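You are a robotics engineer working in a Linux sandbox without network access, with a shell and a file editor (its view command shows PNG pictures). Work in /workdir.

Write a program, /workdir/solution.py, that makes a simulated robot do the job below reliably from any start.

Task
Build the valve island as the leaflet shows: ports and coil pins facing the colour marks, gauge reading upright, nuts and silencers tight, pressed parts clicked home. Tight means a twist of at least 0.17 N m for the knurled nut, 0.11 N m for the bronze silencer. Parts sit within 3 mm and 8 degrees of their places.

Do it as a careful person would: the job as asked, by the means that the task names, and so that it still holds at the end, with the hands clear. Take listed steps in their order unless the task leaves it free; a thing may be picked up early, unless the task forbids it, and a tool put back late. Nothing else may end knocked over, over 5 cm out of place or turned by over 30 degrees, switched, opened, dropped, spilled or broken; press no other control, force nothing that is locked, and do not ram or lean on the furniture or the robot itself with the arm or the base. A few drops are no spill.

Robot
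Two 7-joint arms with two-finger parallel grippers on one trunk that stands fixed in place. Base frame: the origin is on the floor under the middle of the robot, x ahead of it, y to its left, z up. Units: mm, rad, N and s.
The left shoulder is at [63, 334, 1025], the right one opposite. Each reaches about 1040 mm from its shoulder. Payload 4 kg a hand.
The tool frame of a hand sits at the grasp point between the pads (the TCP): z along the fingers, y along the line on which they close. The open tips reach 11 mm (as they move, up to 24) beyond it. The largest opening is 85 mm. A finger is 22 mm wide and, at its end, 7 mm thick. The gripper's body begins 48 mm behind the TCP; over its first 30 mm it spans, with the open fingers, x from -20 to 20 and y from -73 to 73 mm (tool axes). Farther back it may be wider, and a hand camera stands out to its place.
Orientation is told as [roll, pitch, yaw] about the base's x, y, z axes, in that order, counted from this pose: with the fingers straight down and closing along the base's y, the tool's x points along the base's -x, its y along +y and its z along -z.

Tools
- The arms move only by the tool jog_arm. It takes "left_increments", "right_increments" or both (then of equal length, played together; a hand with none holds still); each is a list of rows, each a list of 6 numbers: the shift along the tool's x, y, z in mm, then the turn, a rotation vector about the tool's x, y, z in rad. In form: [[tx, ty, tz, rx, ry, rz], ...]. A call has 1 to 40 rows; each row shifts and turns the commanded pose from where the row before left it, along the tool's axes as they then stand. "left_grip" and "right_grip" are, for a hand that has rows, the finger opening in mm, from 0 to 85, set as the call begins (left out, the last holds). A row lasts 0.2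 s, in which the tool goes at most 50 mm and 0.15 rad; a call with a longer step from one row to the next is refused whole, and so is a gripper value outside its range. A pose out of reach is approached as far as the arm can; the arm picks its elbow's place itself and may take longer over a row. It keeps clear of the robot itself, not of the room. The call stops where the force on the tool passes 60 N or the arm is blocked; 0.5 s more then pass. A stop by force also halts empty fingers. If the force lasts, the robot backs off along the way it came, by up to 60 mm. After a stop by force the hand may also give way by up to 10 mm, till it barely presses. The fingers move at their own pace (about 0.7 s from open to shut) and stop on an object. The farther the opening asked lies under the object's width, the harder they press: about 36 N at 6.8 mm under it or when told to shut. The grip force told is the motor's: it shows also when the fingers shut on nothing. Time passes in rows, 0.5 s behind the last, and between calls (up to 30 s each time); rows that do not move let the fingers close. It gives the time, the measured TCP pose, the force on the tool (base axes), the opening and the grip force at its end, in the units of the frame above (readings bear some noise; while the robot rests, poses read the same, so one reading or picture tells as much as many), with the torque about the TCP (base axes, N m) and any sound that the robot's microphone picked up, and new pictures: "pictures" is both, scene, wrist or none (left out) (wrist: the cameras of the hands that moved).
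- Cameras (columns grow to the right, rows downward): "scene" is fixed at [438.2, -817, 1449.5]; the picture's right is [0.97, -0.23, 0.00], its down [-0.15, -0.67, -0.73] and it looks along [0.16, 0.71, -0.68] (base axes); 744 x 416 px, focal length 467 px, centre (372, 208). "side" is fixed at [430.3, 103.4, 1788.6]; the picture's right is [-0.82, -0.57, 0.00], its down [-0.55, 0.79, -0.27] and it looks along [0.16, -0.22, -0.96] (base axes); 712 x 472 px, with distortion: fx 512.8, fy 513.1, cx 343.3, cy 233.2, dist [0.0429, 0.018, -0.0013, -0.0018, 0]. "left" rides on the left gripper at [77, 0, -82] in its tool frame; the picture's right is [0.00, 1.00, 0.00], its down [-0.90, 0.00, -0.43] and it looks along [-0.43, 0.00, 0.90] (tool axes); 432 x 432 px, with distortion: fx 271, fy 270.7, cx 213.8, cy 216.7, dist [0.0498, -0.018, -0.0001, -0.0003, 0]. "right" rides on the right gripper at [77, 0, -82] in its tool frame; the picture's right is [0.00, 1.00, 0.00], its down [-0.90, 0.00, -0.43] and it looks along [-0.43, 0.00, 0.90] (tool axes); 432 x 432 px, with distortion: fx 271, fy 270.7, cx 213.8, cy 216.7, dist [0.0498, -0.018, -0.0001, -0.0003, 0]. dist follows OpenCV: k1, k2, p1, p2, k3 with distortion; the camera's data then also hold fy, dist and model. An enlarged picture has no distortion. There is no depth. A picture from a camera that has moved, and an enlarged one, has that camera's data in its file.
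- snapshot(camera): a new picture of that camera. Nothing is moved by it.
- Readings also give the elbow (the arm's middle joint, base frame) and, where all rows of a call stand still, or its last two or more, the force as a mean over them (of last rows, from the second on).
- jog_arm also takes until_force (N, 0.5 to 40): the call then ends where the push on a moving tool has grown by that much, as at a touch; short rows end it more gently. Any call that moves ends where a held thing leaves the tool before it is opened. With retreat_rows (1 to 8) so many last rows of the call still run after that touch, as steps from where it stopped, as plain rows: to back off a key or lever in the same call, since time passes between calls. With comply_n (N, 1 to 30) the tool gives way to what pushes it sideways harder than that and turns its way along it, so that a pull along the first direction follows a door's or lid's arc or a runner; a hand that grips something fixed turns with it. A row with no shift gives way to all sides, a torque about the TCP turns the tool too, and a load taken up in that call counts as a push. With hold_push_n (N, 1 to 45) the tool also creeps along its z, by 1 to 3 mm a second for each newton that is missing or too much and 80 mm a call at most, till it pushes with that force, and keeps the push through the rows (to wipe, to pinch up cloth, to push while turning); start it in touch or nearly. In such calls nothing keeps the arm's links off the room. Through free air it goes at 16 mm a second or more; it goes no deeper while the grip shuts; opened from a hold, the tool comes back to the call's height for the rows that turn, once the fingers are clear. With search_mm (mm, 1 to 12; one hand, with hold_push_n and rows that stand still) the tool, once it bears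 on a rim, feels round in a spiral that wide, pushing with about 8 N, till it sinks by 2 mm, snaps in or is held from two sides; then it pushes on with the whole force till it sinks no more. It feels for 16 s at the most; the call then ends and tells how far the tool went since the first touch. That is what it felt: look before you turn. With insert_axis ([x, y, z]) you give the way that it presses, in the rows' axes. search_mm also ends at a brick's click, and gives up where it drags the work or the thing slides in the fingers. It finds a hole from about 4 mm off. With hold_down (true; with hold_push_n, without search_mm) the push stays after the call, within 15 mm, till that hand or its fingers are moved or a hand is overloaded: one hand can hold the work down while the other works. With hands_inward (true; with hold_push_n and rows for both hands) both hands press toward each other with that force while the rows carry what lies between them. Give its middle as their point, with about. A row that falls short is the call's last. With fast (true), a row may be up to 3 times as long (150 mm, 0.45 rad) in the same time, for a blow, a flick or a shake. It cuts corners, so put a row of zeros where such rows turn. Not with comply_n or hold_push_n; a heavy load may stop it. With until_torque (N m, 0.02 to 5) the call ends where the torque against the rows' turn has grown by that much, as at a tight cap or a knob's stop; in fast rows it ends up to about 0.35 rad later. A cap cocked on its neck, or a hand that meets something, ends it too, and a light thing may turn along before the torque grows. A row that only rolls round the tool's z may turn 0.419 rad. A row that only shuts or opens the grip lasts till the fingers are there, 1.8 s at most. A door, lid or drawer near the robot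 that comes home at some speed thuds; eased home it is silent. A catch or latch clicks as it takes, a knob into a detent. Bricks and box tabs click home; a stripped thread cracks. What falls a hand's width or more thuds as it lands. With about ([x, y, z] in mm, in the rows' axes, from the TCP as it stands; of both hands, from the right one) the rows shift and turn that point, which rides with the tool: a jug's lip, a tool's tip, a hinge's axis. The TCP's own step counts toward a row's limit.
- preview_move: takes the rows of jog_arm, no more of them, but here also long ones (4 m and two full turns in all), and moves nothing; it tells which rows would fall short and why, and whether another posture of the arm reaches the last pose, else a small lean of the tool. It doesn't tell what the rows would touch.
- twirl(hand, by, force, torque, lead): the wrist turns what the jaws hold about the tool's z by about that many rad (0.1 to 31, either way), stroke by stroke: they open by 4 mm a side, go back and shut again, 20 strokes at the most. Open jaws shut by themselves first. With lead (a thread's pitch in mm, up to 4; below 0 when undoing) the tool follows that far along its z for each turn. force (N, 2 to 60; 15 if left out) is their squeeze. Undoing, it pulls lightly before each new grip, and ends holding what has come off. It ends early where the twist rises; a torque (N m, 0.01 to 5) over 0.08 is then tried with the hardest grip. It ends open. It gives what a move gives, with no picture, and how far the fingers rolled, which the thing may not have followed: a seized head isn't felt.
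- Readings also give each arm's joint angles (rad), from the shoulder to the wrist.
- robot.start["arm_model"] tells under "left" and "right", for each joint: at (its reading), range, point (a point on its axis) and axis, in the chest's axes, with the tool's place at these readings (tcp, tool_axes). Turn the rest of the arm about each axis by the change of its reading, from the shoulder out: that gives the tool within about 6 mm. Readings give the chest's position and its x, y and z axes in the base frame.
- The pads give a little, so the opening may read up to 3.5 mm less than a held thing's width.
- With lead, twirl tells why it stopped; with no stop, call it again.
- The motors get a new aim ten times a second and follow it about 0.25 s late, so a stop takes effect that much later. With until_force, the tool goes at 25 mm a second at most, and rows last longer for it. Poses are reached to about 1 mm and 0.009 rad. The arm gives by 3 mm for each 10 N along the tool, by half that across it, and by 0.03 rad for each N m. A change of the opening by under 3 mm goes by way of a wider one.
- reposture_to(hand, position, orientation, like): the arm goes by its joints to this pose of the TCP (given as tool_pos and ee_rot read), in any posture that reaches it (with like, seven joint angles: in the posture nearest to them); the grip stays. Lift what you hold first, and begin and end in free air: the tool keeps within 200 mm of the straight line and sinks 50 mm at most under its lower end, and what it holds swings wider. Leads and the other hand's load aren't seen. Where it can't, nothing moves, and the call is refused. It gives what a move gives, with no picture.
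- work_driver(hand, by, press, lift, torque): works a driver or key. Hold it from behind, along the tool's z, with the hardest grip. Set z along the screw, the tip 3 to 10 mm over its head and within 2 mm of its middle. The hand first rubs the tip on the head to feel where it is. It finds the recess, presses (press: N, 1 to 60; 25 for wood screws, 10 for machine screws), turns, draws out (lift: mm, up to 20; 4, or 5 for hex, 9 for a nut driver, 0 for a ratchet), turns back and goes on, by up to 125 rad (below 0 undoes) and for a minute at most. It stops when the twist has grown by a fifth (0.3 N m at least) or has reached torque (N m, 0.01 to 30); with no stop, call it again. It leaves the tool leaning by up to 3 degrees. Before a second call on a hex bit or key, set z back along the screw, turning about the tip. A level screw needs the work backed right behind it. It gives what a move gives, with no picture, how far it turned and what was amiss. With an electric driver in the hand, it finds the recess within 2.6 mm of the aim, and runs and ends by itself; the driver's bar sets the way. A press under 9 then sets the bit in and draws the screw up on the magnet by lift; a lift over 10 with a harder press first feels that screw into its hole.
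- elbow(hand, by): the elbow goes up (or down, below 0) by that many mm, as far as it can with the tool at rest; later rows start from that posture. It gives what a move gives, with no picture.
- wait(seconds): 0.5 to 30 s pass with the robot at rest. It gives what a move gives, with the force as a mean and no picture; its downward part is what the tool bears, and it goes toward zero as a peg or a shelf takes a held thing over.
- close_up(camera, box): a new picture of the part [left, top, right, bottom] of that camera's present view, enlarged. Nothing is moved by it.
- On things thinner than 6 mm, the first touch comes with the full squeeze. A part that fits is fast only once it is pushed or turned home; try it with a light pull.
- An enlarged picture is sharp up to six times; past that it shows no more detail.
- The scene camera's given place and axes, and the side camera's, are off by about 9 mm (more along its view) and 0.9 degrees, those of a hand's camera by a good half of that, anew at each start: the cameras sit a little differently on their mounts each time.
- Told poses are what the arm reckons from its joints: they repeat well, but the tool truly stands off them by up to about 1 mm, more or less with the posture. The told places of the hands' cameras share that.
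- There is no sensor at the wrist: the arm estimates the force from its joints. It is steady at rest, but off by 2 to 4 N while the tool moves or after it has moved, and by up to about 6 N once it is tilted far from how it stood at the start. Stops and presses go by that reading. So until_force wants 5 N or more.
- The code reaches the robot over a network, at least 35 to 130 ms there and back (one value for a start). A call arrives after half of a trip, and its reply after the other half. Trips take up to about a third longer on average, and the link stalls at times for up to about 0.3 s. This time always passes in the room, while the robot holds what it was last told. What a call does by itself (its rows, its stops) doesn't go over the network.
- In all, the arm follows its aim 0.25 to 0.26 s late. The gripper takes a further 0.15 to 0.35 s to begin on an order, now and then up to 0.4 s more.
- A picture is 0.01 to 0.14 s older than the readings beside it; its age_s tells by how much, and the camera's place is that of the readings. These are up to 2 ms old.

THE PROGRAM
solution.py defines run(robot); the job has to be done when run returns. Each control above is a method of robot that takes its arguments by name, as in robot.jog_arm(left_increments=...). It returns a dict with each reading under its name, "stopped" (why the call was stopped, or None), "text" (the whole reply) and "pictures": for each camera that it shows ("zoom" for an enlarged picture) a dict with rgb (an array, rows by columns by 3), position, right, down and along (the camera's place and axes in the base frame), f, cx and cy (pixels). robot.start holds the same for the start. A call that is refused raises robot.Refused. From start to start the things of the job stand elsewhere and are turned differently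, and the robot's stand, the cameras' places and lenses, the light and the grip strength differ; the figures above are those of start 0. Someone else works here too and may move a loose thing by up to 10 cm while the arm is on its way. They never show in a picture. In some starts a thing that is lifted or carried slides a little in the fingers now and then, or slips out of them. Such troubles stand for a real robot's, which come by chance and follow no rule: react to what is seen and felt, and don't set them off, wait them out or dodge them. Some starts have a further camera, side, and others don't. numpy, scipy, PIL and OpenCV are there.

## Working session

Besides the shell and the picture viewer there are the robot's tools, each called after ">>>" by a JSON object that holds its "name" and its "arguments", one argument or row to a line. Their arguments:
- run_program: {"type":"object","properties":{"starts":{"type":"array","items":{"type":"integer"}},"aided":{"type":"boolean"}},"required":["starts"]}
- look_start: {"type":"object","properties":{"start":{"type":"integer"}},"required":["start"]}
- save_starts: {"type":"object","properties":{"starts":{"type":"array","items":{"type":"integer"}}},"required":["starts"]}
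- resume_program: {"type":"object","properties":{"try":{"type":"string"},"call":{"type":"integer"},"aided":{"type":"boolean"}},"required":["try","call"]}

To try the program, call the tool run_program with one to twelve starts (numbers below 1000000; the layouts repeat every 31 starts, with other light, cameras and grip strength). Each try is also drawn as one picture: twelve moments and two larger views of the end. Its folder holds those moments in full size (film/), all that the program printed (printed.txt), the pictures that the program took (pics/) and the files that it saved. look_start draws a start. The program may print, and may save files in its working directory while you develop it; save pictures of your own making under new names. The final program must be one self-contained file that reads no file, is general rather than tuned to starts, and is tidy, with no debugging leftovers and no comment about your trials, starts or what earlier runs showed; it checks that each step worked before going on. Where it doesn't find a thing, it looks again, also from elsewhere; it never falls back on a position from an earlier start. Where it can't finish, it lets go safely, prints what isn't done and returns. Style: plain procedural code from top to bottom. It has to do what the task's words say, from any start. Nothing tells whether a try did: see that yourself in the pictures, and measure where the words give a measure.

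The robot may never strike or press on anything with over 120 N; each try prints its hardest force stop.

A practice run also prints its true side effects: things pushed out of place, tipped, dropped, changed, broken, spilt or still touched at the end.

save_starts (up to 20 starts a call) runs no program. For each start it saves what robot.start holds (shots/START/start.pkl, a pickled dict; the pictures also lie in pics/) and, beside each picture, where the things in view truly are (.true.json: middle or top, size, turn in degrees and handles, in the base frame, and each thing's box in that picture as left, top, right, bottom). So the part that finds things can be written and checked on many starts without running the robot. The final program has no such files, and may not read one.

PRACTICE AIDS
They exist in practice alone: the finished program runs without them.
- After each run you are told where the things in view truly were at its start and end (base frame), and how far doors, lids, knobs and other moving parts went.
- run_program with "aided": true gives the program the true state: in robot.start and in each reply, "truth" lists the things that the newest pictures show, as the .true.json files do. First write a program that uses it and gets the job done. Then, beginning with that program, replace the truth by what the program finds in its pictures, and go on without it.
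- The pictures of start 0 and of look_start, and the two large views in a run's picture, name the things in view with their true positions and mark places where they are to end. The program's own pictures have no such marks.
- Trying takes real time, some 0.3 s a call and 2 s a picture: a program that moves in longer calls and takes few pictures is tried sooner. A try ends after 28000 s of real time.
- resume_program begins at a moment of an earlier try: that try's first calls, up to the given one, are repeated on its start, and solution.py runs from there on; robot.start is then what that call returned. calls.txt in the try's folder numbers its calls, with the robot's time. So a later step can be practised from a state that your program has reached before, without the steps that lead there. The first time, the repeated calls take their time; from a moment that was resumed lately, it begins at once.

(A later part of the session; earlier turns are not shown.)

```bash
cd /workdir && cat src/00_head.py src/10_geometry.py src/20_models.py src/30_arms.py
```

```text
"""Builds the valve island: valves and plate, coils, nuts, silencers, then gauge and coupling.

Lengths are in mm. A pose is a 4 x 4 matrix, in the base frame unless said otherwise.
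"""
from functools import lru_cache

import cv2
import numpy as np
from numpy.linalg import inv, norm
from scipy.optimize import least_squares
from scipy.spatial.transform import Rotation

HANDS = ("left", "right")
SIDE = {"left": 1, "right": -1}

# All that is known of the robot and the bench; filled in as the job goes on.
world = {}


def note(*a): pass
# ---------------------------------------------------------------- geometry

def shift(x=0.0, y=0.0, z=0.0):
    pose = np.eye(4)
    pose[:3, 3] = x, y, z
    return pose


def turn(axis, degrees):
    """A turn about the x, y or z axis."""
    i, j = {"x": (1, 2), "y": (2, 0), "z": (0, 1)}[axis]
    c, s = np.cos(np.radians(degrees)), np.sin(np.radians(degrees))
    pose = np.eye(4)
    pose[i, i], pose[i, j], pose[j, i], pose[j, j] = c, -s, s, c
    return pose


def twist(six):
    """A shift and a rotation vector as one pose."""
    pose = shift(*six[:3])
    pose[:3, :3] = cv2.Rodrigues(np.array(six[3:6], float))[0]
    return pose


def untwist(pose):
    return np.r_[pose[:3, 3], Rotation.from_matrix(pose[:3, :3]).as_rotvec()]


def apply(pose, points):
    return np.asarray(points, float) @ pose[:3, :3].T + pose[:3, 3]


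def unit(vectors):
    return vectors / np.maximum(norm(vectors, axis=-1, keepdims=True), 1e-9)


def solid(lower, upper, colour, smooth=False):
    """The convex body between two rings of corners, with points sampled along its edges."""
    n = len(lower)
    corners = np.vstack([lower, upper])
    ahead = np.roll(np.arange(n), -1)
    axis = upper.mean(0) - lower.mean(0)
    normals = unit(np.vstack([np.cross(lower[ahead] - lower, upper - lower), -axis, axis]))
    offsets = np.sum(normals * np.vstack([lower, lower[0], upper[0]]), 1)
    samples = []
    for i, j in enumerate(ahead):
        for a, b, other, soft in ((i, j, n, False), (n + i, n + j, n + 1, False), (j, n + j, j, smooth)):
            edge = corners[b] - corners[a]
            count = int(np.ceil(norm(edge) / 1.5 - 0.2))
            for k in range(count):
                samples.append(np.r_[corners[a] + edge * (k + 0.5) / count, unit(edge),
                                     normals[i], normals[other], soft])
    return {"corners": corners, "normals": normals, "offsets": offsets, "colour": colour,
            "edges": np.array(samples)}


def box(x0, x1, y0, y1, z0, z1, colour=None):
    ring = np.array([[x0, y0, 0], [x1, y0, 0], [x1, y1, 0], [x0, y1, 0]], float)
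    return solid(ring + [0, 0, z0], ring + [0, 0, z1], colour)


def drum(r0, r1, z0, z1, colour=None, at=np.eye(4), sides=24):
    """A cylinder or cone about the z axis of the pose 'at'."""
    angles = np.arange(sides) * 2 * np.pi / sides
    ring = np.c_[np.cos(angles), np.sin(angles), np.zeros(sides)]
    return solid(apply(at, ring * r0 + [0, 0, z0]), apply(at, ring * r1 + [0, 0, z1]), colour, sides > 6)


def placed(solids, pose):
    """The solids' corners and faces once they stand at a pose."""
    result = []
    for body in solids:
        normals = body["normals"] @ pose[:3, :3].T
        result.append({"corners": apply(pose, body["corners"]), "normals": normals,
                       "offsets": body["offsets"] + normals @ pose[:3, 3], "colour": body["colour"]})
    return result


def moved(body, offset):
    """A solid shifted by an offset, edges and all."""
    return {**placed([body], shift(*offset))[0], "edges": body["edges"] + np.r_[offset, np.zeros(10)]}


def corners_of(solids):
    return np.vstack([body["corners"] for body in solids])


def tilt_of(pose):
    return np.degrees(np.arccos(np.clip(pose[..., 2, 2], -1, 1)))


def hidden(points, eye, solids, shrink=0.2):
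    """Which points one of the solids hides from the eye."""
    result = np.zeros(len(points), bool)
    for body in solids:
        outside = points @ body["normals"].T - body["offsets"] + shrink
        rate = (eye - points) @ body["normals"].T + 1e-9
        crossing = -outside / rate
        enters = np.where(rate < 0, crossing, 0).max(1)
        leaves = np.where(rate > 0, crossing, 1).min(1)
        result |= enters < leaves
    return result
# ---------------------------------------------------------------- the things

# The manifold's frame lies on its top at the middle station; x points away from the colour marks.
BENCH_HEIGHT = 740.0
MANIFOLD_HEIGHT = 36.0
STATIONS = (108.0, 54.0, 0.0, -54.0, -108.0)
EXHAUST_PORTS = ((26.0, -162.0), (-26.0, -162.0))
GAUGE_PORT = (26.0, -220.0)
AIR_PORT = (-30.0, -220.0)
VALVE_COLOURS = ("red", "yellow", "green", "blue")


# A part's frame lies under its middle or bore, and is turned like the manifold's once it is fitted.
def valve_solids(colour):
    solids = [box(-30, 30, -15, 15, 0, 9.5), box(-29.7, 29.7, -14.7, 14.7, 9.5, 27.8, colour),
              drum(4.5, 4.5, 28, 58, at=shift(8)), drum(4, 4, 58, 69.5, at=shift(8)),
              drum(3, 3, 27.8, 28, at=shift(-23.3))]
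    for side in (-1, 1):
        port = shift(0, 7 * side, 18) @ turn("y", -90)
        solids += [drum(5, 5, 30, 37.3, at=port), drum(5, 5, 37.3, 39.3, at=port),
                   box(-8, 20, 13 * side - 1.2, 13 * side + 1.2, 27.8, 30, colour)]
    return solids


def silencer_solids(collar):
    cone = drum(9.5, 8.5, 17, 42.4, "bronze")
    cone["edges"][cone["edges"][:, 2] > 42, -1] = True       # its top is rounded off
    return [cone, collar, drum(6.3, 6.3, 0, 8, "yellow")]


SOLIDS = {
    **{colour + " valve": valve_solids(colour) for colour in VALVE_COLOURS},
    "plate": [box(-29.7, 29.7, -14.7, 14.7, 0.3, 15.8, "black"), box(-30, 30, -15, 15, 0, 9.5, "black"),
              drum(2.8, 2.8, -0.1, 0, "black", shift(21)), drum(2.8, 2.8, -0.1, 0, "black", shift(-21))],
    "coil": [box(-16, 12, -10.8, 10.8, 0, 30, "black"), drum(5, 5, 30, 30.1, "black"), drum(5, 5, -0.1, 0, "black"),
             box(-26, -16, -3.2, 3.2, 23.2, 24), box(-26, -16, 5.1, 5.9, 7.7, 14), box(-26, -16, -5.9, -5.1, 7.7, 14)],
    "nut": [drum(11.9, 11.9, 4, 14.2, "yellow"), drum(9.5, 9.5, 0, 4, "yellow"),
            drum(4.3, 4.3, 14.9, 15), drum(4.3, 4.3, -0.1, 0)],
    "silencer": silencer_solids(drum(10.6, 10.6, 8, 17, "yellow")),
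    "coupling": [drum(11.5, 11.5, 25.5, 45.3, "blue"), drum(10.2, 10.2, 14, 25.5), drum(5, 5, 0, 14),
                 drum(9, 9, 45.3, 52), drum(5.4, 5.4, 52, 52.1, "blue")],
    "gauge": [drum(19.7, 19.7, 22, 40, "black"), drum(18.1, 18.1, 40, 40.1, "white"), drum(7, 7, 14, 22),
              drum(4, 4, 0, 14)],
}
# From close by it shows how a silencer's hexagon is turned.
CLOSE_SHAPES = {"silencer": [silencer_solids(drum(11.5, 11.5, 8, 17, "yellow", turn("z", spin), 6))
                             for spin in range(0, 60, 10)]}
KEY_COLOUR = {**{colour + " valve": colour for colour in VALVE_COLOURS}, "plate": "black", "coil": "black",
              "nut": "yellow", "silencer": "bronze", "coupling": "blue", "gauge": "white"}
COUNT = {kind: {"coil": 4, "nut": 4, "silencer": 2}.get(kind, 1) for kind in SOLIDS}
ROUND = ("nut", "silencer", "coupling", "gauge")
# Parts that look much the same either way up, and the turn that takes the one way to the other.
TURNED_OVER = {kind: shift(z=height) @ turn("x", 180) for kind, height in (("plate", 15.8), ("coil", 30), ("nut", 15))}
STEM_LENGTH = {"silencer": 8.0, "coupling": 14.0, "gauge": 14.0}
DIAL_HEIGHT = 40.0
NEEDLE_HEADING = 135.0      # where the gauge's needle rests when its dial reads upright

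# What is fixed to the bench, in the manifold's frame.
BENCH = box(-278, 226, -651, 545, -37, -36)
MANIFOLD = box(-52, 52, -250, 135, -36, 0)
BLOCK = box(-48, 67, -432, -317, -36, -16)
SCREW_TABS = [box(24, 46, -265, 151, -36, -31), box(-46, -24, -265, 151, -36, -31), box(-1, 20, -446, -303, -36, -31)]
MANIFOLD_PAINTED = ([box(-53, -43, -121, 121, -14, 0)],
                    [drum(9, 9, 0, 2, at=shift(*port)) for port in (GAUGE_PORT, AIR_PORT)],
                    [box(-15, 15, station - 9, station + 9, -1, 0) for station in STATIONS])
WALL = box(224, 400, -800, 700, -36, 900)

# The leaflet's frame lies at the middle of its lower edge, its z running up the sheet.
LEAFLET_LEAN = 15.0
LEAFLET = box(0, 3, -210, 210, 0, 303)
LEAFLET_PRINT = box(0, 1, -205, 205, 40, 303)
LEAFLET_FOOT = placed([box(0, 121, -210, 210, 0, 3)], turn("y", -LEAFLET_LEAN))[0]


# The steps of the leaflet, in its order: each part and its place in the manifold's frame.
STEPS = ([(colour + " valve", (0, y, 0)) for colour, y in zip(VALVE_COLOURS, STATIONS)]
         + [("plate", (0, STATIONS[4], 0))]
         + [("coil", (8, y, 28)) for y in STATIONS[:4]]
         + [("nut", (8, y, 58)) for y in STATIONS[:4]]
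         + [("silencer", (*port, -7.7)) for port in EXHAUST_PORTS]
         + [("gauge", (*GAUGE_PORT, -12)), ("coupling", (*AIR_PORT, -12))])

# How far above its place a part meets the rim of its pins, stem or port, and how far once it has entered.
ENTRY = {"valve": (8.0, 4.5), "plate": (8.0, 4.5), "coil": (42.0, 30.0), "nut": (12.0, 9.8),
         "silencer": (8.0, 6.8), "gauge": (13.5, 10.5), "coupling": (13.5, 10.5)}

# For screwing: the hand's lean, how far its heading may stray, its opening and fingertip height while rolling,
# the rounds that it takes, the fingertip height while tightening, and the twist that counts as tight (N m).
THREADS = {"nut": {"lean": 25, "heading": 28, "opening": 26.5, "rolling": 7.5, "rounds": 23,
                   "tightening": 7.0, "twist": 0.17},
           "silencer": {"lean": 16, "heading": 90, "opening": 21.0, "rolling": 27.0, "rounds": 17,
                        "tightening": 13.0, "twist": 0.11}}
STROKE = 36         # degrees that a tightening stroke goes to either side
FIRST_TURN = 40     # degrees that start a thread before the part is let go

# What the manifold's top shows round the places of the parts.
LANDMARKS = ([box(-15, 15, y - 9, y + 9, 0, 0.1) for y in STATIONS]
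             + [drum(3, 3, 0.1, 0.2, at=shift(x, y)) for x in (-9, 0, 9) for y in STATIONS]
             + [drum(6.5, 6.5, 0, 0.1, at=shift(*port)) for port in EXHAUST_PORTS]
             + [drum(bore + rim, bore + rim, top - 0.1, top, at=shift(*port))
                for rim, top in ((4.1, 1.4), (0, 1.5)) for port, bore in ((GAUGE_PORT, 4.3), (AIR_PORT, 5.3))])


def middle_of(kind):
    """The middle of a part's coloured body."""
    return next(body for body in SOLIDS[kind] if body["colour"])["corners"].mean(0)


def fingertip(opening):
    """How far the fingertips reach beyond the TCP."""
    return np.sqrt(57.15 ** 2 - (opening / 2 - 5) ** 2) - 32.8


def slab(half_width, lower, upper):
    """A body of one width between two cuts, each given as (from y, to y, z)."""
    rings = [np.array([[-half_width, y0, z], [half_width, y0, z], [half_width, y1, z], [-half_width, y1, z]], float)
             for y0, y1, z in (lower, upper)]
    return solid(*rings, None)


def finger_solids(opening):
    """Both fingers in the tool's frame: pad, back, knuckle, links and root."""
    tip, y = fingertip(opening), opening / 2
    finger = [box(-11, 11, y, y + 7.3, tip - 38, tip), slab(8, (y, y + 14, tip - 33), (y, y + 12, tip - 9)),
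              slab(13.5, (y + 2, y + 28, tip - 44), (y + 2, y + 14, tip - 33)),
              slab(19.5, (5, 21, -77), (y + 1, y + 15, tip - 38)),
              slab(13.5, (40, 73, -78), (y + 14, y + 28, tip - 44)), box(-20, 20, 0, 28, -78, -48)]
    return finger + placed(finger, turn("z", 180))


# The rest of the hand: palm, cable box, camera, the wrist's own camera; and rings round the last link.
HAND_BOXES = [box(-32, 32, -68, 68, -95, -72), box(-56, -37, -20, 20, -118, -82), box(37, 97, -17, 17, -118, -80),
              box(40, 85, -47, 47, -170, -138)]
HAND_RINGS = corners_of([drum(46, 50, z, z - 15, sides=14) for z in range(-95, -380, -30)])
# ---------------------------------------------------------------- arms

FINGERS_DOWN = turn("x", 180)       # the hand's camera is on the side away from the robot
UPPER_ARM = 421.0
FOREARM = 314.5
WRIST_BEHIND_TCP = 309.5
CAMERA_LEAN = 25.5
CAMERA_MOUNT = shift(77, 0, -82) @ turn("y", -CAMERA_LEAN) @ turn("z", 90)
REST_JOINTS = [-1.12, 0.61, -1.47, 1.77, 0.67, 1.27, -0.49]     # either arm at rest, its elbow up and out


def command(name, **arguments):
    reply = getattr(world["robot"], name)(**arguments)
    if "left_tool_pos" in reply:
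        world["reading"] = reply
    sounds = "".join(line for line in reply["text"].splitlines() if line.startswith("heard"))
    if "snap" in sounds:
        world["clicked"] = True
    if "pop" in sounds:
        world["sprung"] = (working_hand(), apply(tool_pose(working_hand()), [0, 0, 20]))
    return reply


def reading(hand, name):
    return np.array(world["reading"][hand + "_" + name], float)


def tool_pose(hand):
    roll, pitch, yaw = np.degrees(reading(hand, "ee_rot"))
    return shift(*reading(hand, "tool_pos")) @ turn("z", yaw) @ turn("y", pitch) @ turn("x", roll) @ turn("y", 180)


def aimed(point, heading, lean):
    """The tool at a point, its fingers leaning toward a heading, its camera on top."""
    return shift(*point) @ turn("z", heading) @ turn("y", -lean) @ FINGERS_DOWN


def shoulder(hand):
    return np.array([60.0, 330.0 * SIDE[hand], 1025.0])


def bearing(hand, point):
    way = np.asarray(point)[..., :2] - shoulder(hand)[:2]
    return np.degrees(np.arctan2(way[..., 1], way[..., 0]))


def wrapped(degrees):
    return (degrees + 180) % 360 - 180


def wrist(poses):
    return poses[..., :3, 3] - WRIST_BEHIND_TCP * poses[..., :3, 2]


def heading_of(poses):
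    """Where the tool's camera would point to if the tool were set upright."""
    axes = poses[..., :3, :3] * [1, -1, -1]
    return np.degrees(np.arctan2(axes[..., 1, 0] - axes[..., 0, 1], axes[..., 0, 0] + axes[..., 1, 1]))


def wrist_turn(hand, poses):
    """How far the last joint is turned at each pose, if the elbow stands up and out."""
    way = wrist(poses) - shoulder(hand)
    span = np.clip(norm(way, axis=-1, keepdims=True), 250, 725)
    outward = unit(np.cross([0, 0, SIDE[hand]], way))
    to_elbow = unit(outward + SIDE[hand] * np.cross(unit(way), outward))
    along = (span ** 2 + FOREARM ** 2 - UPPER_ARM ** 2) / (2 * span)
    forearm = along * unit(way) - np.sqrt(FOREARM ** 2 - along ** 2) * to_elbow
    return np.degrees(np.arctan2(*(np.sum(forearm * poses[..., :3, axis], -1) for axis in (1, 0))))


def coordinates(hand, pose, turned=None):
    """Place, lean and heading, the heading counted so that no move crosses the last joint's stop."""
    turned = wrist_turn(hand, pose) if turned is None else turned
    middle = bearing(hand, wrist(pose)) - 50 * SIDE[hand]
    heading = middle + wrapped(heading_of(pose) - turned - middle) + turned
    lean = untwist(pose @ FINGERS_DOWN @ turn("z", -heading))
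    return np.r_[pose[:3, 3], lean[3:], heading]


def path_through(hand, poses, mm, rad, turned=None):
    """The poses, with steps of at most mm and rad filled in between."""
    stages = [coordinates(hand, poses[0], turned)]
    for pose in poses[1:]:
        first = stages[-1]
        way = coordinates(hand, pose) - first
        if abs(wrapped(way[6])) < 35:
            way[6] = wrapped(way[6])
        count = int(np.ceil(max(norm(way[:3]) / mm, (norm(way[3:6]) + abs(np.radians(way[6]))) / rad) - 1e-6))
        stages += [first + way * (i + 1) / count for i in range(count)]
    return [twist(stage) @ turn("z", stage[6]) @ FINGERS_DOWN for stage in stages]


def rows_of(path):
    return [untwist(inv(a) @ b).tolist() for a, b in zip(path, path[1:])]


def rows_through(hand, poses, mm=45.0, rad=0.13):
    """The rows that take the tool from where it is through the poses."""
    last_joint = np.degrees(reading(hand, "joint angles")[6])
    return rows_of(path_through(hand, [tool_pose(hand), *poses], mm, rad, -SIDE[hand] * last_joint))


def jog(hand, rows, grip=None, **options):
    if grip is not None:
        options[hand + "_grip"] = float(np.clip(grip, 0, 85))
    for first in range(0, len(rows), 40):
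        reply = command("jog_arm", **{hand + "_increments": rows[first:first + 40]}, **options)
        if reply["stopped"]:
            break
    return reply


def still(count):
    return [[0.0] * 6] * count


def set_fingers(hand, opening):
    jog(hand, still(1), opening)


def error_to(hand, pose):
    """How far the tool is from a pose, in mm and degrees."""
    error = untwist(inv(tool_pose(hand)) @ pose)
    return norm(error[:3]), np.degrees(norm(error[3:]))


def move(hand, *poses, mm=45.0, rad=0.13, grip=None, within=3.0):
    """Goes through the poses and trims the last one. Tells whether the tool got there."""
    reply = jog(hand, rows_through(hand, poses, mm, rad) + still(1), grip)
    for _ in range(4):
        off, askew = error_to(hand, poses[-1])
        if reply["stopped"] or off > 25 or askew > 10 or (off < within and askew < within):
            break
        reply = jog(hand, rows_through(hand, poses[-1:], 10.0) + still(1))
    off, askew = error_to(hand, poses[-1])
    return not reply["stopped"] and off < 3 and askew < 3


def viewpoint(point, distance, heading, lean=CAMERA_LEAN):
    """The tool pose from which the hand's camera looks straight at a point."""
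    camera = aimed([0, 0, 0], heading, lean) @ CAMERA_MOUNT
    return aimed(np.asarray(point) - apply(camera, [0, 0, distance]), heading, lean)


def rest_pose(hand):
    return aimed([450, 400 * SIDE[hand], 1000], 0, 5)


def working_hand():
    return max(HANDS, key=lambda hand: error_to(hand, rest_pose(hand))[0])
```

```bash
cd /workdir && cat src/60_planning.py src/70_looking.py
```

```text
# ---------------------------------------------------------------- room to move

MAP_CORNER = np.array([250.0, -800.0])
MAP_SIZE = (850, 1500)                      # cells of 1 mm
MARGINS = (1, 2, 4, 7, 11, 16)
CARRYING_HEIGHT = 45.0                      # clears small parts even if they have been moved


def draw_heights(heights, solids):
    """Raises a map of heights to the tops of the solids."""
    for body in solids:
        low = np.clip(np.floor(body["corners"][:, :2].min(0) - MAP_CORNER), 0, MAP_SIZE).astype(int)
        high = np.clip(np.ceil(body["corners"][:, :2].max(0) - MAP_CORNER) + 1, 0, MAP_SIZE).astype(int)
        cells = np.dstack(np.mgrid[low[0]:high[0], low[1]:high[1]]) + MAP_CORNER
        upward = body["normals"][:, 2] + 1e-6
        levels = (body["offsets"] - cells @ body["normals"][:, :2].T) / upward
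        top, bottom = levels[..., upward > 0].min(2), levels[..., upward < 0].max(2)
        patch = heights[low[0]:high[0], low[1]:high[1]]
        patch[:] = np.maximum(patch, np.where(top > bottom, top, 0))
    return heights


def map_terrain(without=None, parts=None):
    """Maps how high things stand on the bench, once for each margin round them."""
    if "fixed heights" not in world:
        fixed = fixtures() + placed(SCREW_TABS + [WALL], world["bench"]) + placed([LEAFLET_FOOT], world["leaflet"])
        world["fixed heights"] = draw_heights(np.full(MAP_SIZE, BENCH_HEIGHT, np.float32), fixed)
    parts = [part for part in world["parts"] if part is not without] if parts is None else parts
    heights = draw_heights(world["fixed heights"].copy(), [body for part in parts for body in solids_of(part)])
    layers = []
    for before, margin in zip((0,) + MARGINS, MARGINS):
        heights = cv2.dilate(heights, disc(margin - before))
        layers.append(heights + 1 + 0.4 * margin)
    world["terrain"] = np.array(layers)


def skin(solids, spacing):
    """Points all over bodies that have four corners below and four above."""
    points = []
    for body in solids:
        cube = body["corners"][[0, 1, 3, 2, 4, 5, 7, 6]].reshape(2, 2, 2, 3)
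        for axis in range(3):
            first, last = np.moveaxis(cube, axis, 0)
            count = int(np.ceil(norm(last - first, axis=-1).max() / spacing)) + 1
            cube = np.linspace(first, last, count, axis=axis)
        outer = np.pad(np.zeros(np.subtract(cube.shape[:3], 2), bool), 1, constant_values=True)
        points.append(cube[outer])
    return np.vstack(points)


@lru_cache(maxsize=None)
def hand_cloud(opening):
    """Points on the hand in the tool's frame, each with the least margin that it has to keep."""
    fingers = finger_solids(opening)
    half = len(fingers) // 2
    groups = [skin(fingers[:2] + fingers[half:half + 2], 6), skin(fingers[2:half] + fingers[half + 2:], 10),
              np.vstack([skin(HAND_BOXES, 18), HAND_RINGS])]
    return np.vstack(groups), np.repeat([0, 1, 3], [len(group) for group in groups])


def depth_in_terrain(poses, points, layers):
    """How deep the deepest of the points lies in the terrain, for each pose."""
    spots = points @ poses[:, :3, :3].transpose(0, 2, 1) + poses[:, None, :3, 3]
    cells = np.clip(spots[..., :2] - MAP_CORNER + 0.5, 0, np.subtract(MAP_SIZE, 1)).astype(int)
    return (world["terrain"][layers, cells[..., 0], cells[..., 1]] - spots[..., 2]).max(1)


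def crowding(poses, opening):
    """A cost for how little room the hand has at each pose; infinite where it has none."""
    points, layers = hand_cloud(opening)
    costs = np.full(len(poses), np.inf)
    left = np.flatnonzero(depth_in_terrain(poses, points[::9], layers[::9]) < 0)
    for extra, cost in enumerate((5.0, 1.5, 0.0)):
        left = left[depth_in_terrain(poses[left], points, layers + extra) < 0]
        costs[left] = cost
    return costs


def has_room(pose, opening):
    """Whether the hand would keep clear at a pose, but for what the margins can make up for."""
    return depth_in_terrain(pose[None], *hand_cloud(round(opening)))[0] < 4


def strain(hand, poses, rise=70.0):
    """A cost for how awkward each pose is to reach and to rise from; infinite where out of reach."""
    stretch = np.maximum(*(norm(wrist(poses) + [0, 0, z] - shoulder(hand), axis=-1) for z in (0, rise)))
    turned = abs(wrist_turn(hand, poses))
    crossed = np.maximum(-SIDE[hand] * wrist(poses)[..., 1], 0)
    costs = (np.maximum(stretch - 620, 0) / 60) ** 2 + (turned / 110) ** 4 + (crossed / 120) ** 2
    return np.where((stretch > 300) & (stretch < 712) & (turned < 160) & (crossed < 200), costs, np.inf)


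def low_way(path, heights, load):
    """The path raised no more than to the heights that it needs, so that what slips has no long fall."""
    under = path[:, 2, 3] - (path[:, 2, :3] @ load.T + path[:, 2, 3:]).min(1)
    heights = np.maximum(heights, BENCH_HEIGHT + CARRYING_HEIGHT + under)
    heights[[0, -1]] = np.maximum(heights[[0, -1]], path[[0, -1], 2, 3])
    steps = np.arange(len(path))
    heights = np.max(heights - 10 * np.maximum(abs(steps - steps[:, None]) - 2, 0), 1)
    heights = np.minimum(np.maximum.accumulate(heights), np.maximum.accumulate(heights[::-1])[::-1])
    return [shift(z=heights[step] - path[step, 2, 3]) @ path[step] for step in (*steps[:-1:2], -1)]


def route(hand, start, end, opening, load=None):
    """Poses that lead the hand, and the points of its load, from start to end over all that is between."""
    points = hand_cloud(round(opening))[0]
    points = points if load is None else np.vstack([points, load])
    front = world["bench"][0, 3] - 40
    options = []
    for stops in ([start, end], [start, *(shift(min(front - pose[0, 3], 0)) @ pose for pose in (start, end)), end]):
        path = np.array(path_through(hand, stops, 10.0, 0.06))
        ends = np.minimum(*(norm(path[:, :2, 3] - pose[:2, 3], axis=1)
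                            + 60 * norm(path[:, :3, :3] - pose[:3, :3], axis=(1, 2)) for pose in (start, end)))
        layers = np.clip(ends // 8, 0, 4).astype(int)[:, None]
        heights = path[:, 2, 3] + depth_in_terrain(path, points, layers) + 15
        if load is None:
            way = [shift(z=max(heights.max() - pose[2, 3], 0)) @ pose for pose in stops]
        else:
            way = low_way(path, heights, load)
        options.append((max(heights.max(), min(start[2, 3], end[2, 3])) + 40 * len(stops), way + [end]))
    return min(options, key=lambda option: option[0])[1]


def in_reach(hand, poses):
    """Asks the robot whether the tool can go through the poses."""
    for mm in (60.0, 120.0, 250.0, 500.0):
        rows = rows_through(hand, poses, mm, mm / 300)
        if len(rows) <= 40:
            break
    try:
        return "every row is in reach" in command("preview_move", **{hand + "_increments": rows})["text"]
    except world["robot"].Refused:
        return False


# ---------------------------------------------------------------- grasps

def grasps_at(floor, tip_z, headings, width, cost, leans=range(-50, 61, 10), top=np.inf):
    """Ways to hold a part over a spot of the floor that it rests on, each with a cost.

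    'floor' and the tool's poses are in the part's frame. 'tip_z' is the fingertips' height over that floor;
    the pads have to get well under the 'top' of a flat part.
    """
    grasps = []
    for heading in headings:
        axes = floor @ turn("z", heading)
        for lean in leans:
            best = float(np.clip(lean / 5, -5, 5))
            z = max(tip_z, 2.8 + 11 * abs(np.sin(np.radians(lean))))
            for ahead in sorted({best, -1.5 * np.sign(lean), 8.0 * np.sign(lean + 1)}):
                if z - ahead * np.tan(np.radians(lean)) < top - 4:
                    grasps.append({"tool": axes @ aimed([ahead, 0, z], 0, lean) @ shift(z=-fingertip(width)),
                                   "axes": axes, "width": width, "firm": cost < 4,
                                   "cost": cost + ((lean - 15) / 28) ** 2 + abs(ahead - best) / 4})
    return grasps


def beside(z, radius, side=180):
    """The floor under a part that lies on its side, with the heading 'side' of its own frame pointing up."""
    return turn("z", side) @ shift(z=z) @ turn("y", 90) @ shift(z=-radius)


def overhead(z):
    """The floor under a part that stands on its head."""
    return shift(z=z) @ turn("x", 180)


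def symmetries(kind, pose):
    """The turns that leave a part looking as it did."""
    step = 10 if kind in ROUND and not shows_dial(kind, pose) else 180 if kind == "plate" else 360
    return np.array([turn("z", angle) for angle in range(0, 360, step)])


def stances(kind, pose, wanted=True, wider=0.0, sweep=0):
    """For each hand and wanted grasp of a part at a pose: the least cost, the tool's pose and the opening.

    The fingers open by 'wider' more than usual, and the hand keeps room to turn by 'sweep' degrees.
    """
    grasps = GRASPS[kind]
    tools = pose @ symmetries(kind, pose)[None] @ np.array([grasp["tool"] for grasp in grasps])[:, None]
    widths = np.array([grasp["width"] for grasp in grasps])
    strains = np.array([strain(hand, tools) for hand in HANDS])
    usable = np.isfinite(strains).any(0) & (tools[..., 2, 2] < -0.45) & (abs(tools[..., 2, 1]) < 0.6)
    usable &= np.reshape(wanted, (-1, 1))
    room, openings = np.full(usable.shape, np.inf), np.zeros(usable.shape)
    for width in np.unique(widths):
        chosen = usable & (widths == width)[:, None]
        if chosen.any():
            chosen[chosen] = np.isfinite(crowding(tools[chosen], width + 2))
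            choices = np.minimum(width + wider + np.array(list(GAPS)), 85)
            costs = np.full((len(choices), chosen.sum()), np.inf)
            for row, opening, cost in zip(costs, choices, GAPS.values()):
                tight = costs.min(0) > cost
                deeper = shift(z=fingertip(width) - fingertip(opening))
                row[tight] = cost + crowding(tools[chosen][tight] @ deeper, opening)
            room[chosen], openings[chosen] = costs.min(0), choices[costs.argmin(0)]
    costs = np.max([np.roll(strains + room, step, 2) for step in range(sweep // 10 + 1)], 0)
    rows, best = np.arange(len(grasps)), costs.argmin(2)
    return {"pose": pose, "cost": costs.min(2), "tool": tools[rows, best], "opening": openings[rows, best]}


def leg_costs(kind, first, second):
    return first["cost"] + second["cost"] + second["beyond"] + [grasp["cost"] for grasp in GRASPS[kind]]


def free_spots():
    """The roomiest places in front of the manifold: to the left, in the middle and to the right."""
    taken = world["terrain"][0] > BENCH_HEIGHT + 3
    x, y = np.mgrid[:MAP_SIZE[0], :MAP_SIZE[1]] + MAP_CORNER[:, None, None]
    taken |= x < world["bench"][0, 3] - 240
    room = np.minimum(cv2.distanceTransform(np.uint8(~taken), cv2.DIST_L2, 3), 75)
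    spots = []
    for middle in (220, 0, -220):
        cell = np.argmax(room - 0.12 * np.hypot(x - 520, 0.7 * (y - middle)) - 1000 * (room < 48))
        spots.append((x.flat[cell], y.flat[cell]))
    return spots


def possible(stops):
    """Which grasps either hand can take at one of the stops."""
    return np.isfinite([stop["cost"] for stop in stops]).any((0, 1))


def add_stopovers(kind, upright, sources, targets):
    """Adds places on the bench from where a part can be taken anew, each with the cost of what follows."""
    rests = [rest for rest in attitudes(kind, upright, 30 if upright else 60) if upright or abs(rest[2, 2]) < 0.1]
    if kind == "gauge" and upright:
        rests = [turn("z", heading) for heading in range(0, 360, 60)]
    # A nut that is laid on its side is let go just above the bench, since the pads stand out past it.
    level = BENCH_HEIGHT + 4.5 * (kind == "nut" and not upright)
    wanted = possible(sources + targets)
    for spot in free_spots():
        for rest in rests:
            pose = settled(kind, shift(*spot) @ rest @ shift(*-middle_of(kind)), level)
            stop = stances(kind, pose, wanted)
            stop["beyond"] = REGRASP_COST + min(leg_costs(kind, stop, target).min() for target in targets)
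            targets.append(stop)


def best_legs(kind, sources, targets, direct):
    costs = np.array([[leg_costs(kind, source, target) for target in targets] for source in sources])
    costs[int(direct):, 0] = np.inf
    order = np.argsort(costs, axis=None)[:60]
    return [{"cost": costs[s, t, h, g], "hand": HANDS[h], "grasp": GRASPS[kind][g], "last": t == 0,
             "from": sources[s]["tool"][h, g], "opening": sources[s]["opening"][h, g],
             "to": targets[t]["tool"][h, g], "release": targets[t]["opening"][h, g], "end": targets[t]["pose"]}
            for s, t, h, g in zip(*np.unravel_index(order, costs.shape)) if np.isfinite(costs[s, t, h, g])]


def plan_legs(part, goal, thorough=True, direct=True):
    """Ways to carry a part to its goal, or else to where it can be taken anew; the best first."""
    kind = part["kind"]
    direct = direct and (kind != "gauge" or shows_dial(kind, part["pose"]))
    map_terrain(part)
    sources = [stances(kind, part["pose"])]
    firm = [grasp["firm"] for grasp in GRASPS[kind]]
    targets = [{**stances(kind, goal, firm, sweep=FIRST_TURN * (kind in THREADS)), "beyond": 0.0}]
    legs = best_legs(kind, sources, targets, direct)
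    if not thorough or (legs and legs[0]["cost"] < REGRASP_COST + 2):
        return legs
    if sources[0]["cost"].min() > 5:
        # Fingers that close on a part somewhat askew square it up.
        middle = centre_of(part)
        for skew in (-30, -15, 15, 30):
            askew = shift(*middle) @ turn("z", skew) @ shift(*-middle) @ part["pose"]
            source = stances(kind, askew, wider=0.55 * abs(skew))
            sources.append({**source, "cost": source["cost"] + abs(skew) / 4})
    for upright in (True, False):
        if possible(sources).any() and (upright or not legs):
            add_stopovers(kind, upright, sources, targets)
            legs = best_legs(kind, sources, targets, direct)
    return legs


def plan_nudges(part):
    """Ways to push a part that can't be gripped to where it can, with shut fingers; the best first."""
    corners, middle = corners_of(solids_of(part)), centre_of(part)
    choices = [(turn("z", toward) @ turn("y", lean) @ turn("z", square - toward), lean, aside)
               for lean in (0, 10, 20, 30, 45) for toward in range(0, 360 if lean else 1, 30)
               for square in (0, 90, 180, 270) for aside in (0, -6, 6, -11, 11)]
    nudges = []
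    for heading in range(0, 360, 15):
        frame = shift(*middle[:2], part["level"]) @ turn("z", heading + heading_of(world["bench"] @ FINGERS_DOWN))
        behind = apply(inv(frame), corners)[:, 0].min() - 14
        nudges.append({"way": frame[:3, 0], "tools": np.array([
            frame @ shift(behind, aside, 4 + lean / 5) @ attitude @ FINGERS_DOWN @ shift(z=-fingertip(0))
            for attitude, lean, aside in choices])})
    map_terrain()
    for nudge in nudges:
        nudge["costs"] = crowding(nudge["tools"], 0) + [lean / 20 + abs(aside) / 3 for _, lean, aside in choices]
    map_terrain(part)
    plans = []
    for nudge in nudges:
        fits = np.isfinite(nudge["costs"])
        tools, costs = nudge["tools"][fits], nudge["costs"][fits]
        costs = np.array([costs + strain(hand, tools) for hand in HANDS])
        for length in range(20, 301, 20):
            push = shift(*length * nudge["way"])
            blocked = depth_in_terrain((shift(z=7) @ push)[None], 0.7 * corners + 0.3 * middle, 0) > 0
            if blocked or not np.isfinite(costs).any():
                break
            room = crowding(push @ tools, 0)
            costs = np.maximum(costs, [room + strain(hand, push @ tools) for hand in HANDS])
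            after = stances(part["kind"], push @ part["pose"])["cost"].min()
            h, index = np.unravel_index(costs.argmin(), costs.shape)
            plans.append({"cost": costs.min() + after + length / 30, "hand": HANDS[h], "from": tools[index],
                          "to": shift(*5 * nudge["way"]) @ push @ tools[index], "push": push})
            if after < 3:
                break
    return sorted((plan for plan in plans if np.isfinite(plan["cost"])), key=lambda plan: plan["cost"])


GAPS = {14.0: 0.0, 9.0: 0.7, 5.0: 2.5}        # how much wider than the part the fingers open, and the cost
REGRASP_COST = 6.0
EITHER_WAY = (0, 180)
CROSSWISE = (90, 270)
ALL_ROUND = range(0, 360, 15)
FEW_LEANS = (-20, 0, 20, 40)
VALVE_GRASPS = (grasps_at(shift(-3), 8, EITHER_WAY, 30, 0)
                + grasps_at(shift(8), 40, ALL_ROUND, 9, 3)
                + grasps_at(shift(-4.6), 10, CROSSWISE, 69, 5)
                + grasps_at(shift(-17) @ beside(14, 15, 90), 8, CROSSWISE, 29, 5, FEW_LEANS)
                + grasps_at(shift(-17) @ beside(14, 15, 270), 8, CROSSWISE, 29, 5, FEW_LEANS)
                + grasps_at(beside(14, 30), 35, EITHER_WAY, 30, 5, FEW_LEANS))
GRASPS = {
    **{colour + " valve": VALVE_GRASPS for colour in VALVE_COLOURS},
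    "plate": (grasps_at(shift(), 3, [0], 30, 0)
              + grasps_at(shift(), 3, [90], 60, 3.5)
              + grasps_at(shift(y=4), 13, [90], 60, 4, (20, 24, 30))
              + grasps_at(beside(8, 15, 90), 12, CROSSWISE, 16, 4, FEW_LEANS)
              + grasps_at(overhead(16), 3, [90], 60, 4)),
    "coil": (grasps_at(shift(-1), 10, EITHER_WAY, 22, 0)
             + grasps_at(shift(-1), 21, EITHER_WAY, 22, 3)
             + grasps_at(shift(-7), 6, CROSSWISE, 38, 6)
             + grasps_at(shift(-2) @ beside(15, 11, 90), 6, CROSSWISE, 30, 4)
             + grasps_at(shift(-2) @ beside(15, 11, 270), 6, CROSSWISE, 30, 4)
             + grasps_at(beside(15, 12), 10, EITHER_WAY, 22, 4, FEW_LEANS)
             + grasps_at(overhead(30), 10, EITHER_WAY, 22, 4)),
    "nut": (grasps_at(shift(), 3, [0], 24, 0)
            + grasps_at(shift(), 8.5, [0], 24, 2.5, range(-25, 31, 5))
            + grasps_at(shift(2), 14, [0], 24, 4, (20, 22, 24, 27, 30))
            + grasps_at(beside(9, 12), 6, EITHER_WAY, 24, 4, FEW_LEANS)
            + grasps_at(overhead(15), 3, [0], 24, 4, top=11)),
    "silencer": (grasps_at(shift(), 21, [0], 20, 0)
                 + grasps_at(shift(), 35, [0], 19, 4)
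                 + grasps_at(beside(29, 10), 6, EITHER_WAY, 20, 3, FEW_LEANS)
                 + grasps_at(beside(21.6, 10), 4, CROSSWISE, 43, 4, [0])),
    "coupling": (grasps_at(shift(), 27, [0], 23, 0)
                 + grasps_at(shift(), 37, [0], 23, 3)
                 + grasps_at(beside(35, 11.5), 7, EITHER_WAY, 23, 3, FEW_LEANS)
                 + grasps_at(beside(26, 11.5), 5, CROSSWISE, 52, 4, [0])),
    "gauge": (grasps_at(shift(), 24, ALL_ROUND, 39.4, 0)
              + grasps_at(beside(31, 19.7), 12, EITHER_WAY, 39.4, 4)
              + grasps_at(overhead(40), 3, [0], 39.4, 4)),
}
# ---------------------------------------------------------------- looking round

def travel(hand, pose, opening=None):
    """Takes the hand over everything on the bench to a pose, where it is to have an opening."""
    width = min(float(reading(hand, "width")), 85)
    narrow, wide = sorted((width, width if opening is None else opening))
    if wide - narrow < 5 or np.isfinite(crowding(np.array([tool_pose(hand), pose]), round(wide))).all():
        return move(hand, *route(hand, tool_pose(hand), pose, wide), grip=opening)
    set_fingers(hand, narrow)
    there = move(hand, *route(hand, tool_pose(hand), pose, narrow))
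    if there and opening > narrow:
        set_fingers(hand, opening)
    return there


def park(hand):
    """Takes a hand to its rest and unwinds its arm there. Tells whether anything had to move."""
    rest = rest_pose(hand)
    away = error_to(hand, rest)[0] > 20
    if away:
        (travel if "terrain" in world else move)(hand, rest)
    wound = abs(reading(hand, "joint angles") - REST_JOINTS).max() > 0.25
    if wound:
        command("reposture_to", hand=hand, position=rest[:3, 3].tolist(), like=REST_JOINTS,
                orientation=Rotation.from_matrix((rest @ turn("y", 180))[:3, :3]).as_euler("xyz").tolist())
    return away or wound


def make_room_for(hand):
    """Parks the other hand, and this one too if its arm has drifted into a cramped posture."""
    park(HANDS[hand == HANDS[0]])
    joints = reading(hand, "joint angles")
    if joints[1] < 0.2 or joints[5] < 0 or abs(joints[2] - REST_JOINTS[2]) > 0.9:
        park(hand)


def can_reach(hand, poses):
    """Whether the empty hand can go through the poses, if need be from its rest."""
    return in_reach(hand, poses) or (park(hand) and in_reach(hand, poses))


def find_manifold():
    """The manifold's rough pose, looked for from one place after another."""
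    for hand, x, y in (("left", 660, -40), ("right", 660, -40), ("left", 560, 100), ("right", 560, -150)):
        make_room_for(hand)
        move(hand, viewpoint([x, y, BENCH_HEIGHT + MANIFOLD_HEIGHT], 330, -20 * SIDE[hand]), grip=85)
        score, pose = spot_manifold(photograph(hand))
        if score > 0.4:
            return pose
    raise RuntimeError("the manifold was not found")


def calibrate(hand, manifold):
    """Finds how the hand's camera sits on its mount. Gives the manifold's pose as this arm reckons it."""
    make_room_for(hand)
    side, pictures = SIDE[hand], []
    for farther in (0, 30):
        for y, distance, heading, lean in ((-50, 200, -20, 27), (40, 180, -65, 30), (0, 270, -35, 35),
                                           (30, 220, -20, 50), (50, 190, 25, 40), (110, 200, -5, 27)):
            move(hand, viewpoint(apply(manifold, [0, y * side, 0]), distance + farther, heading * side, lean), grip=85)
            pictures.append(photograph(hand))
        error, pose, misfit = solve_mount(pictures, manifold)
        if misfit < 0.7:
            world["mount error"][hand] = error
            return pose
    raise RuntimeError(f"the {hand} hand's camera could not make out the manifold")


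def survey_views(hand, variant=0):
    """Pictures of the hand's half of the bench. Each variant looks from other places."""
    make_room_for(hand)
    dx, dy, heading = ((0, 0, 0), (45, -75, 0), (-10, 60, -30))[variant % 3]
    pictures = []
    for x, y in ((30, 120), (-210, 120), (-210, 390), (30, 390)):
        point = apply(world["manifold"][hand], [x + dx, (y + dy) * SIDE[hand] - 40, -MANIFOLD_HEIGHT])
        views = [viewpoint(point, 310, heading * SIDE[hand], lean) for lean in (CAMERA_LEAN, 33, 40)]
        view = next((view for view in views if np.isfinite(strain(hand, view, 0))), views[0])
        if "terrain" in world:
            travel(hand, view, 85)
        else:
            move(hand, view, grip=85)
        pictures.append(photograph(hand))
    return pictures


def read_survey(pictures):
    """Takes stock of the standing parts first, and looks for lying ones while any are lacking."""
    for picture in pictures:
        take_stock(picture, thorough=False)
    for picture in pictures:
        if any(len(parts_of(kind)) < COUNT[kind] for kind in SOLIDS):
            take_stock(picture)
    map_terrain()


def get_bearings():
    """Finds the manifold, the leaflet and the loose parts."""
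    for hand in HANDS:
        park(hand)
    manifold, pictures = find_manifold(), []
    for hand in HANDS:
        manifold = world["manifold"][hand] = calibrate(hand, manifold)
        pictures += survey_views(hand)
    world["bench"] = twist(np.mean([untwist(pose) for pose in world["manifold"].values()], 0))
    world["leaflet"] = find_leaflet(pictures)
    read_survey(pictures)
    for kind in SOLIDS:
        if world["searches"] < 2 and len(parts_of(kind)) < COUNT[kind]:
            search_bench(kind)


def search_bench(kind):
    """Looks the bench over anew, from other places than before, till all parts of a kind are known."""
    world["searches"] += 1
    map_terrain()
    for hand in sorted(HANDS, key=lambda hand: -error_to(hand, rest_pose(hand))[0]):
        if len(parts_of(kind)) < COUNT[kind]:
            read_survey(survey_views(hand, world["searches"]))


def look_at(hand, point, heading, distance=200.0, radius=None, own=None):
    """Brings the camera to where it has a clear view of a point, and takes a picture."""
    make_room_for(hand)
    map_terrain()
    choices = [(turned, lean, farther) for turned in range(-180, 180, 15) for lean in (10, 20, 30, 40, 50)
               for farther in (0, 50, 100)]
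    views = np.array([viewpoint(point, distance + farther, heading + turned, lean)
                      for turned, lean, farther in choices])
    costs = np.array([abs(turned) / 25 + abs(lean - 27) / 12 + farther / 40 for turned, lean, farther in choices])
    costs += 0.5 * strain(hand, views, 0) + 3 * crowding(shift(z=-15) @ views, 85)
    screens = screens_near(point, own)
    targets = point + np.array([[9, 9, 3], [9, -9, 3], [-9, 9, 3], [-9, -9, 3]])
    for index in np.flatnonzero(np.isfinite(costs)):
        costs[index] += 2 * hidden(targets, (views[index] @ CAMERA_MOUNT)[:3, 3], screens).sum()
    for index in np.argsort(costs)[:8]:
        if np.isfinite(costs[index]) and can_reach(hand, [views[index]]):
            travel(hand, views[index], 85)
            break
    return photograph(hand) if radius is None else photograph(hand, point, radius)
```

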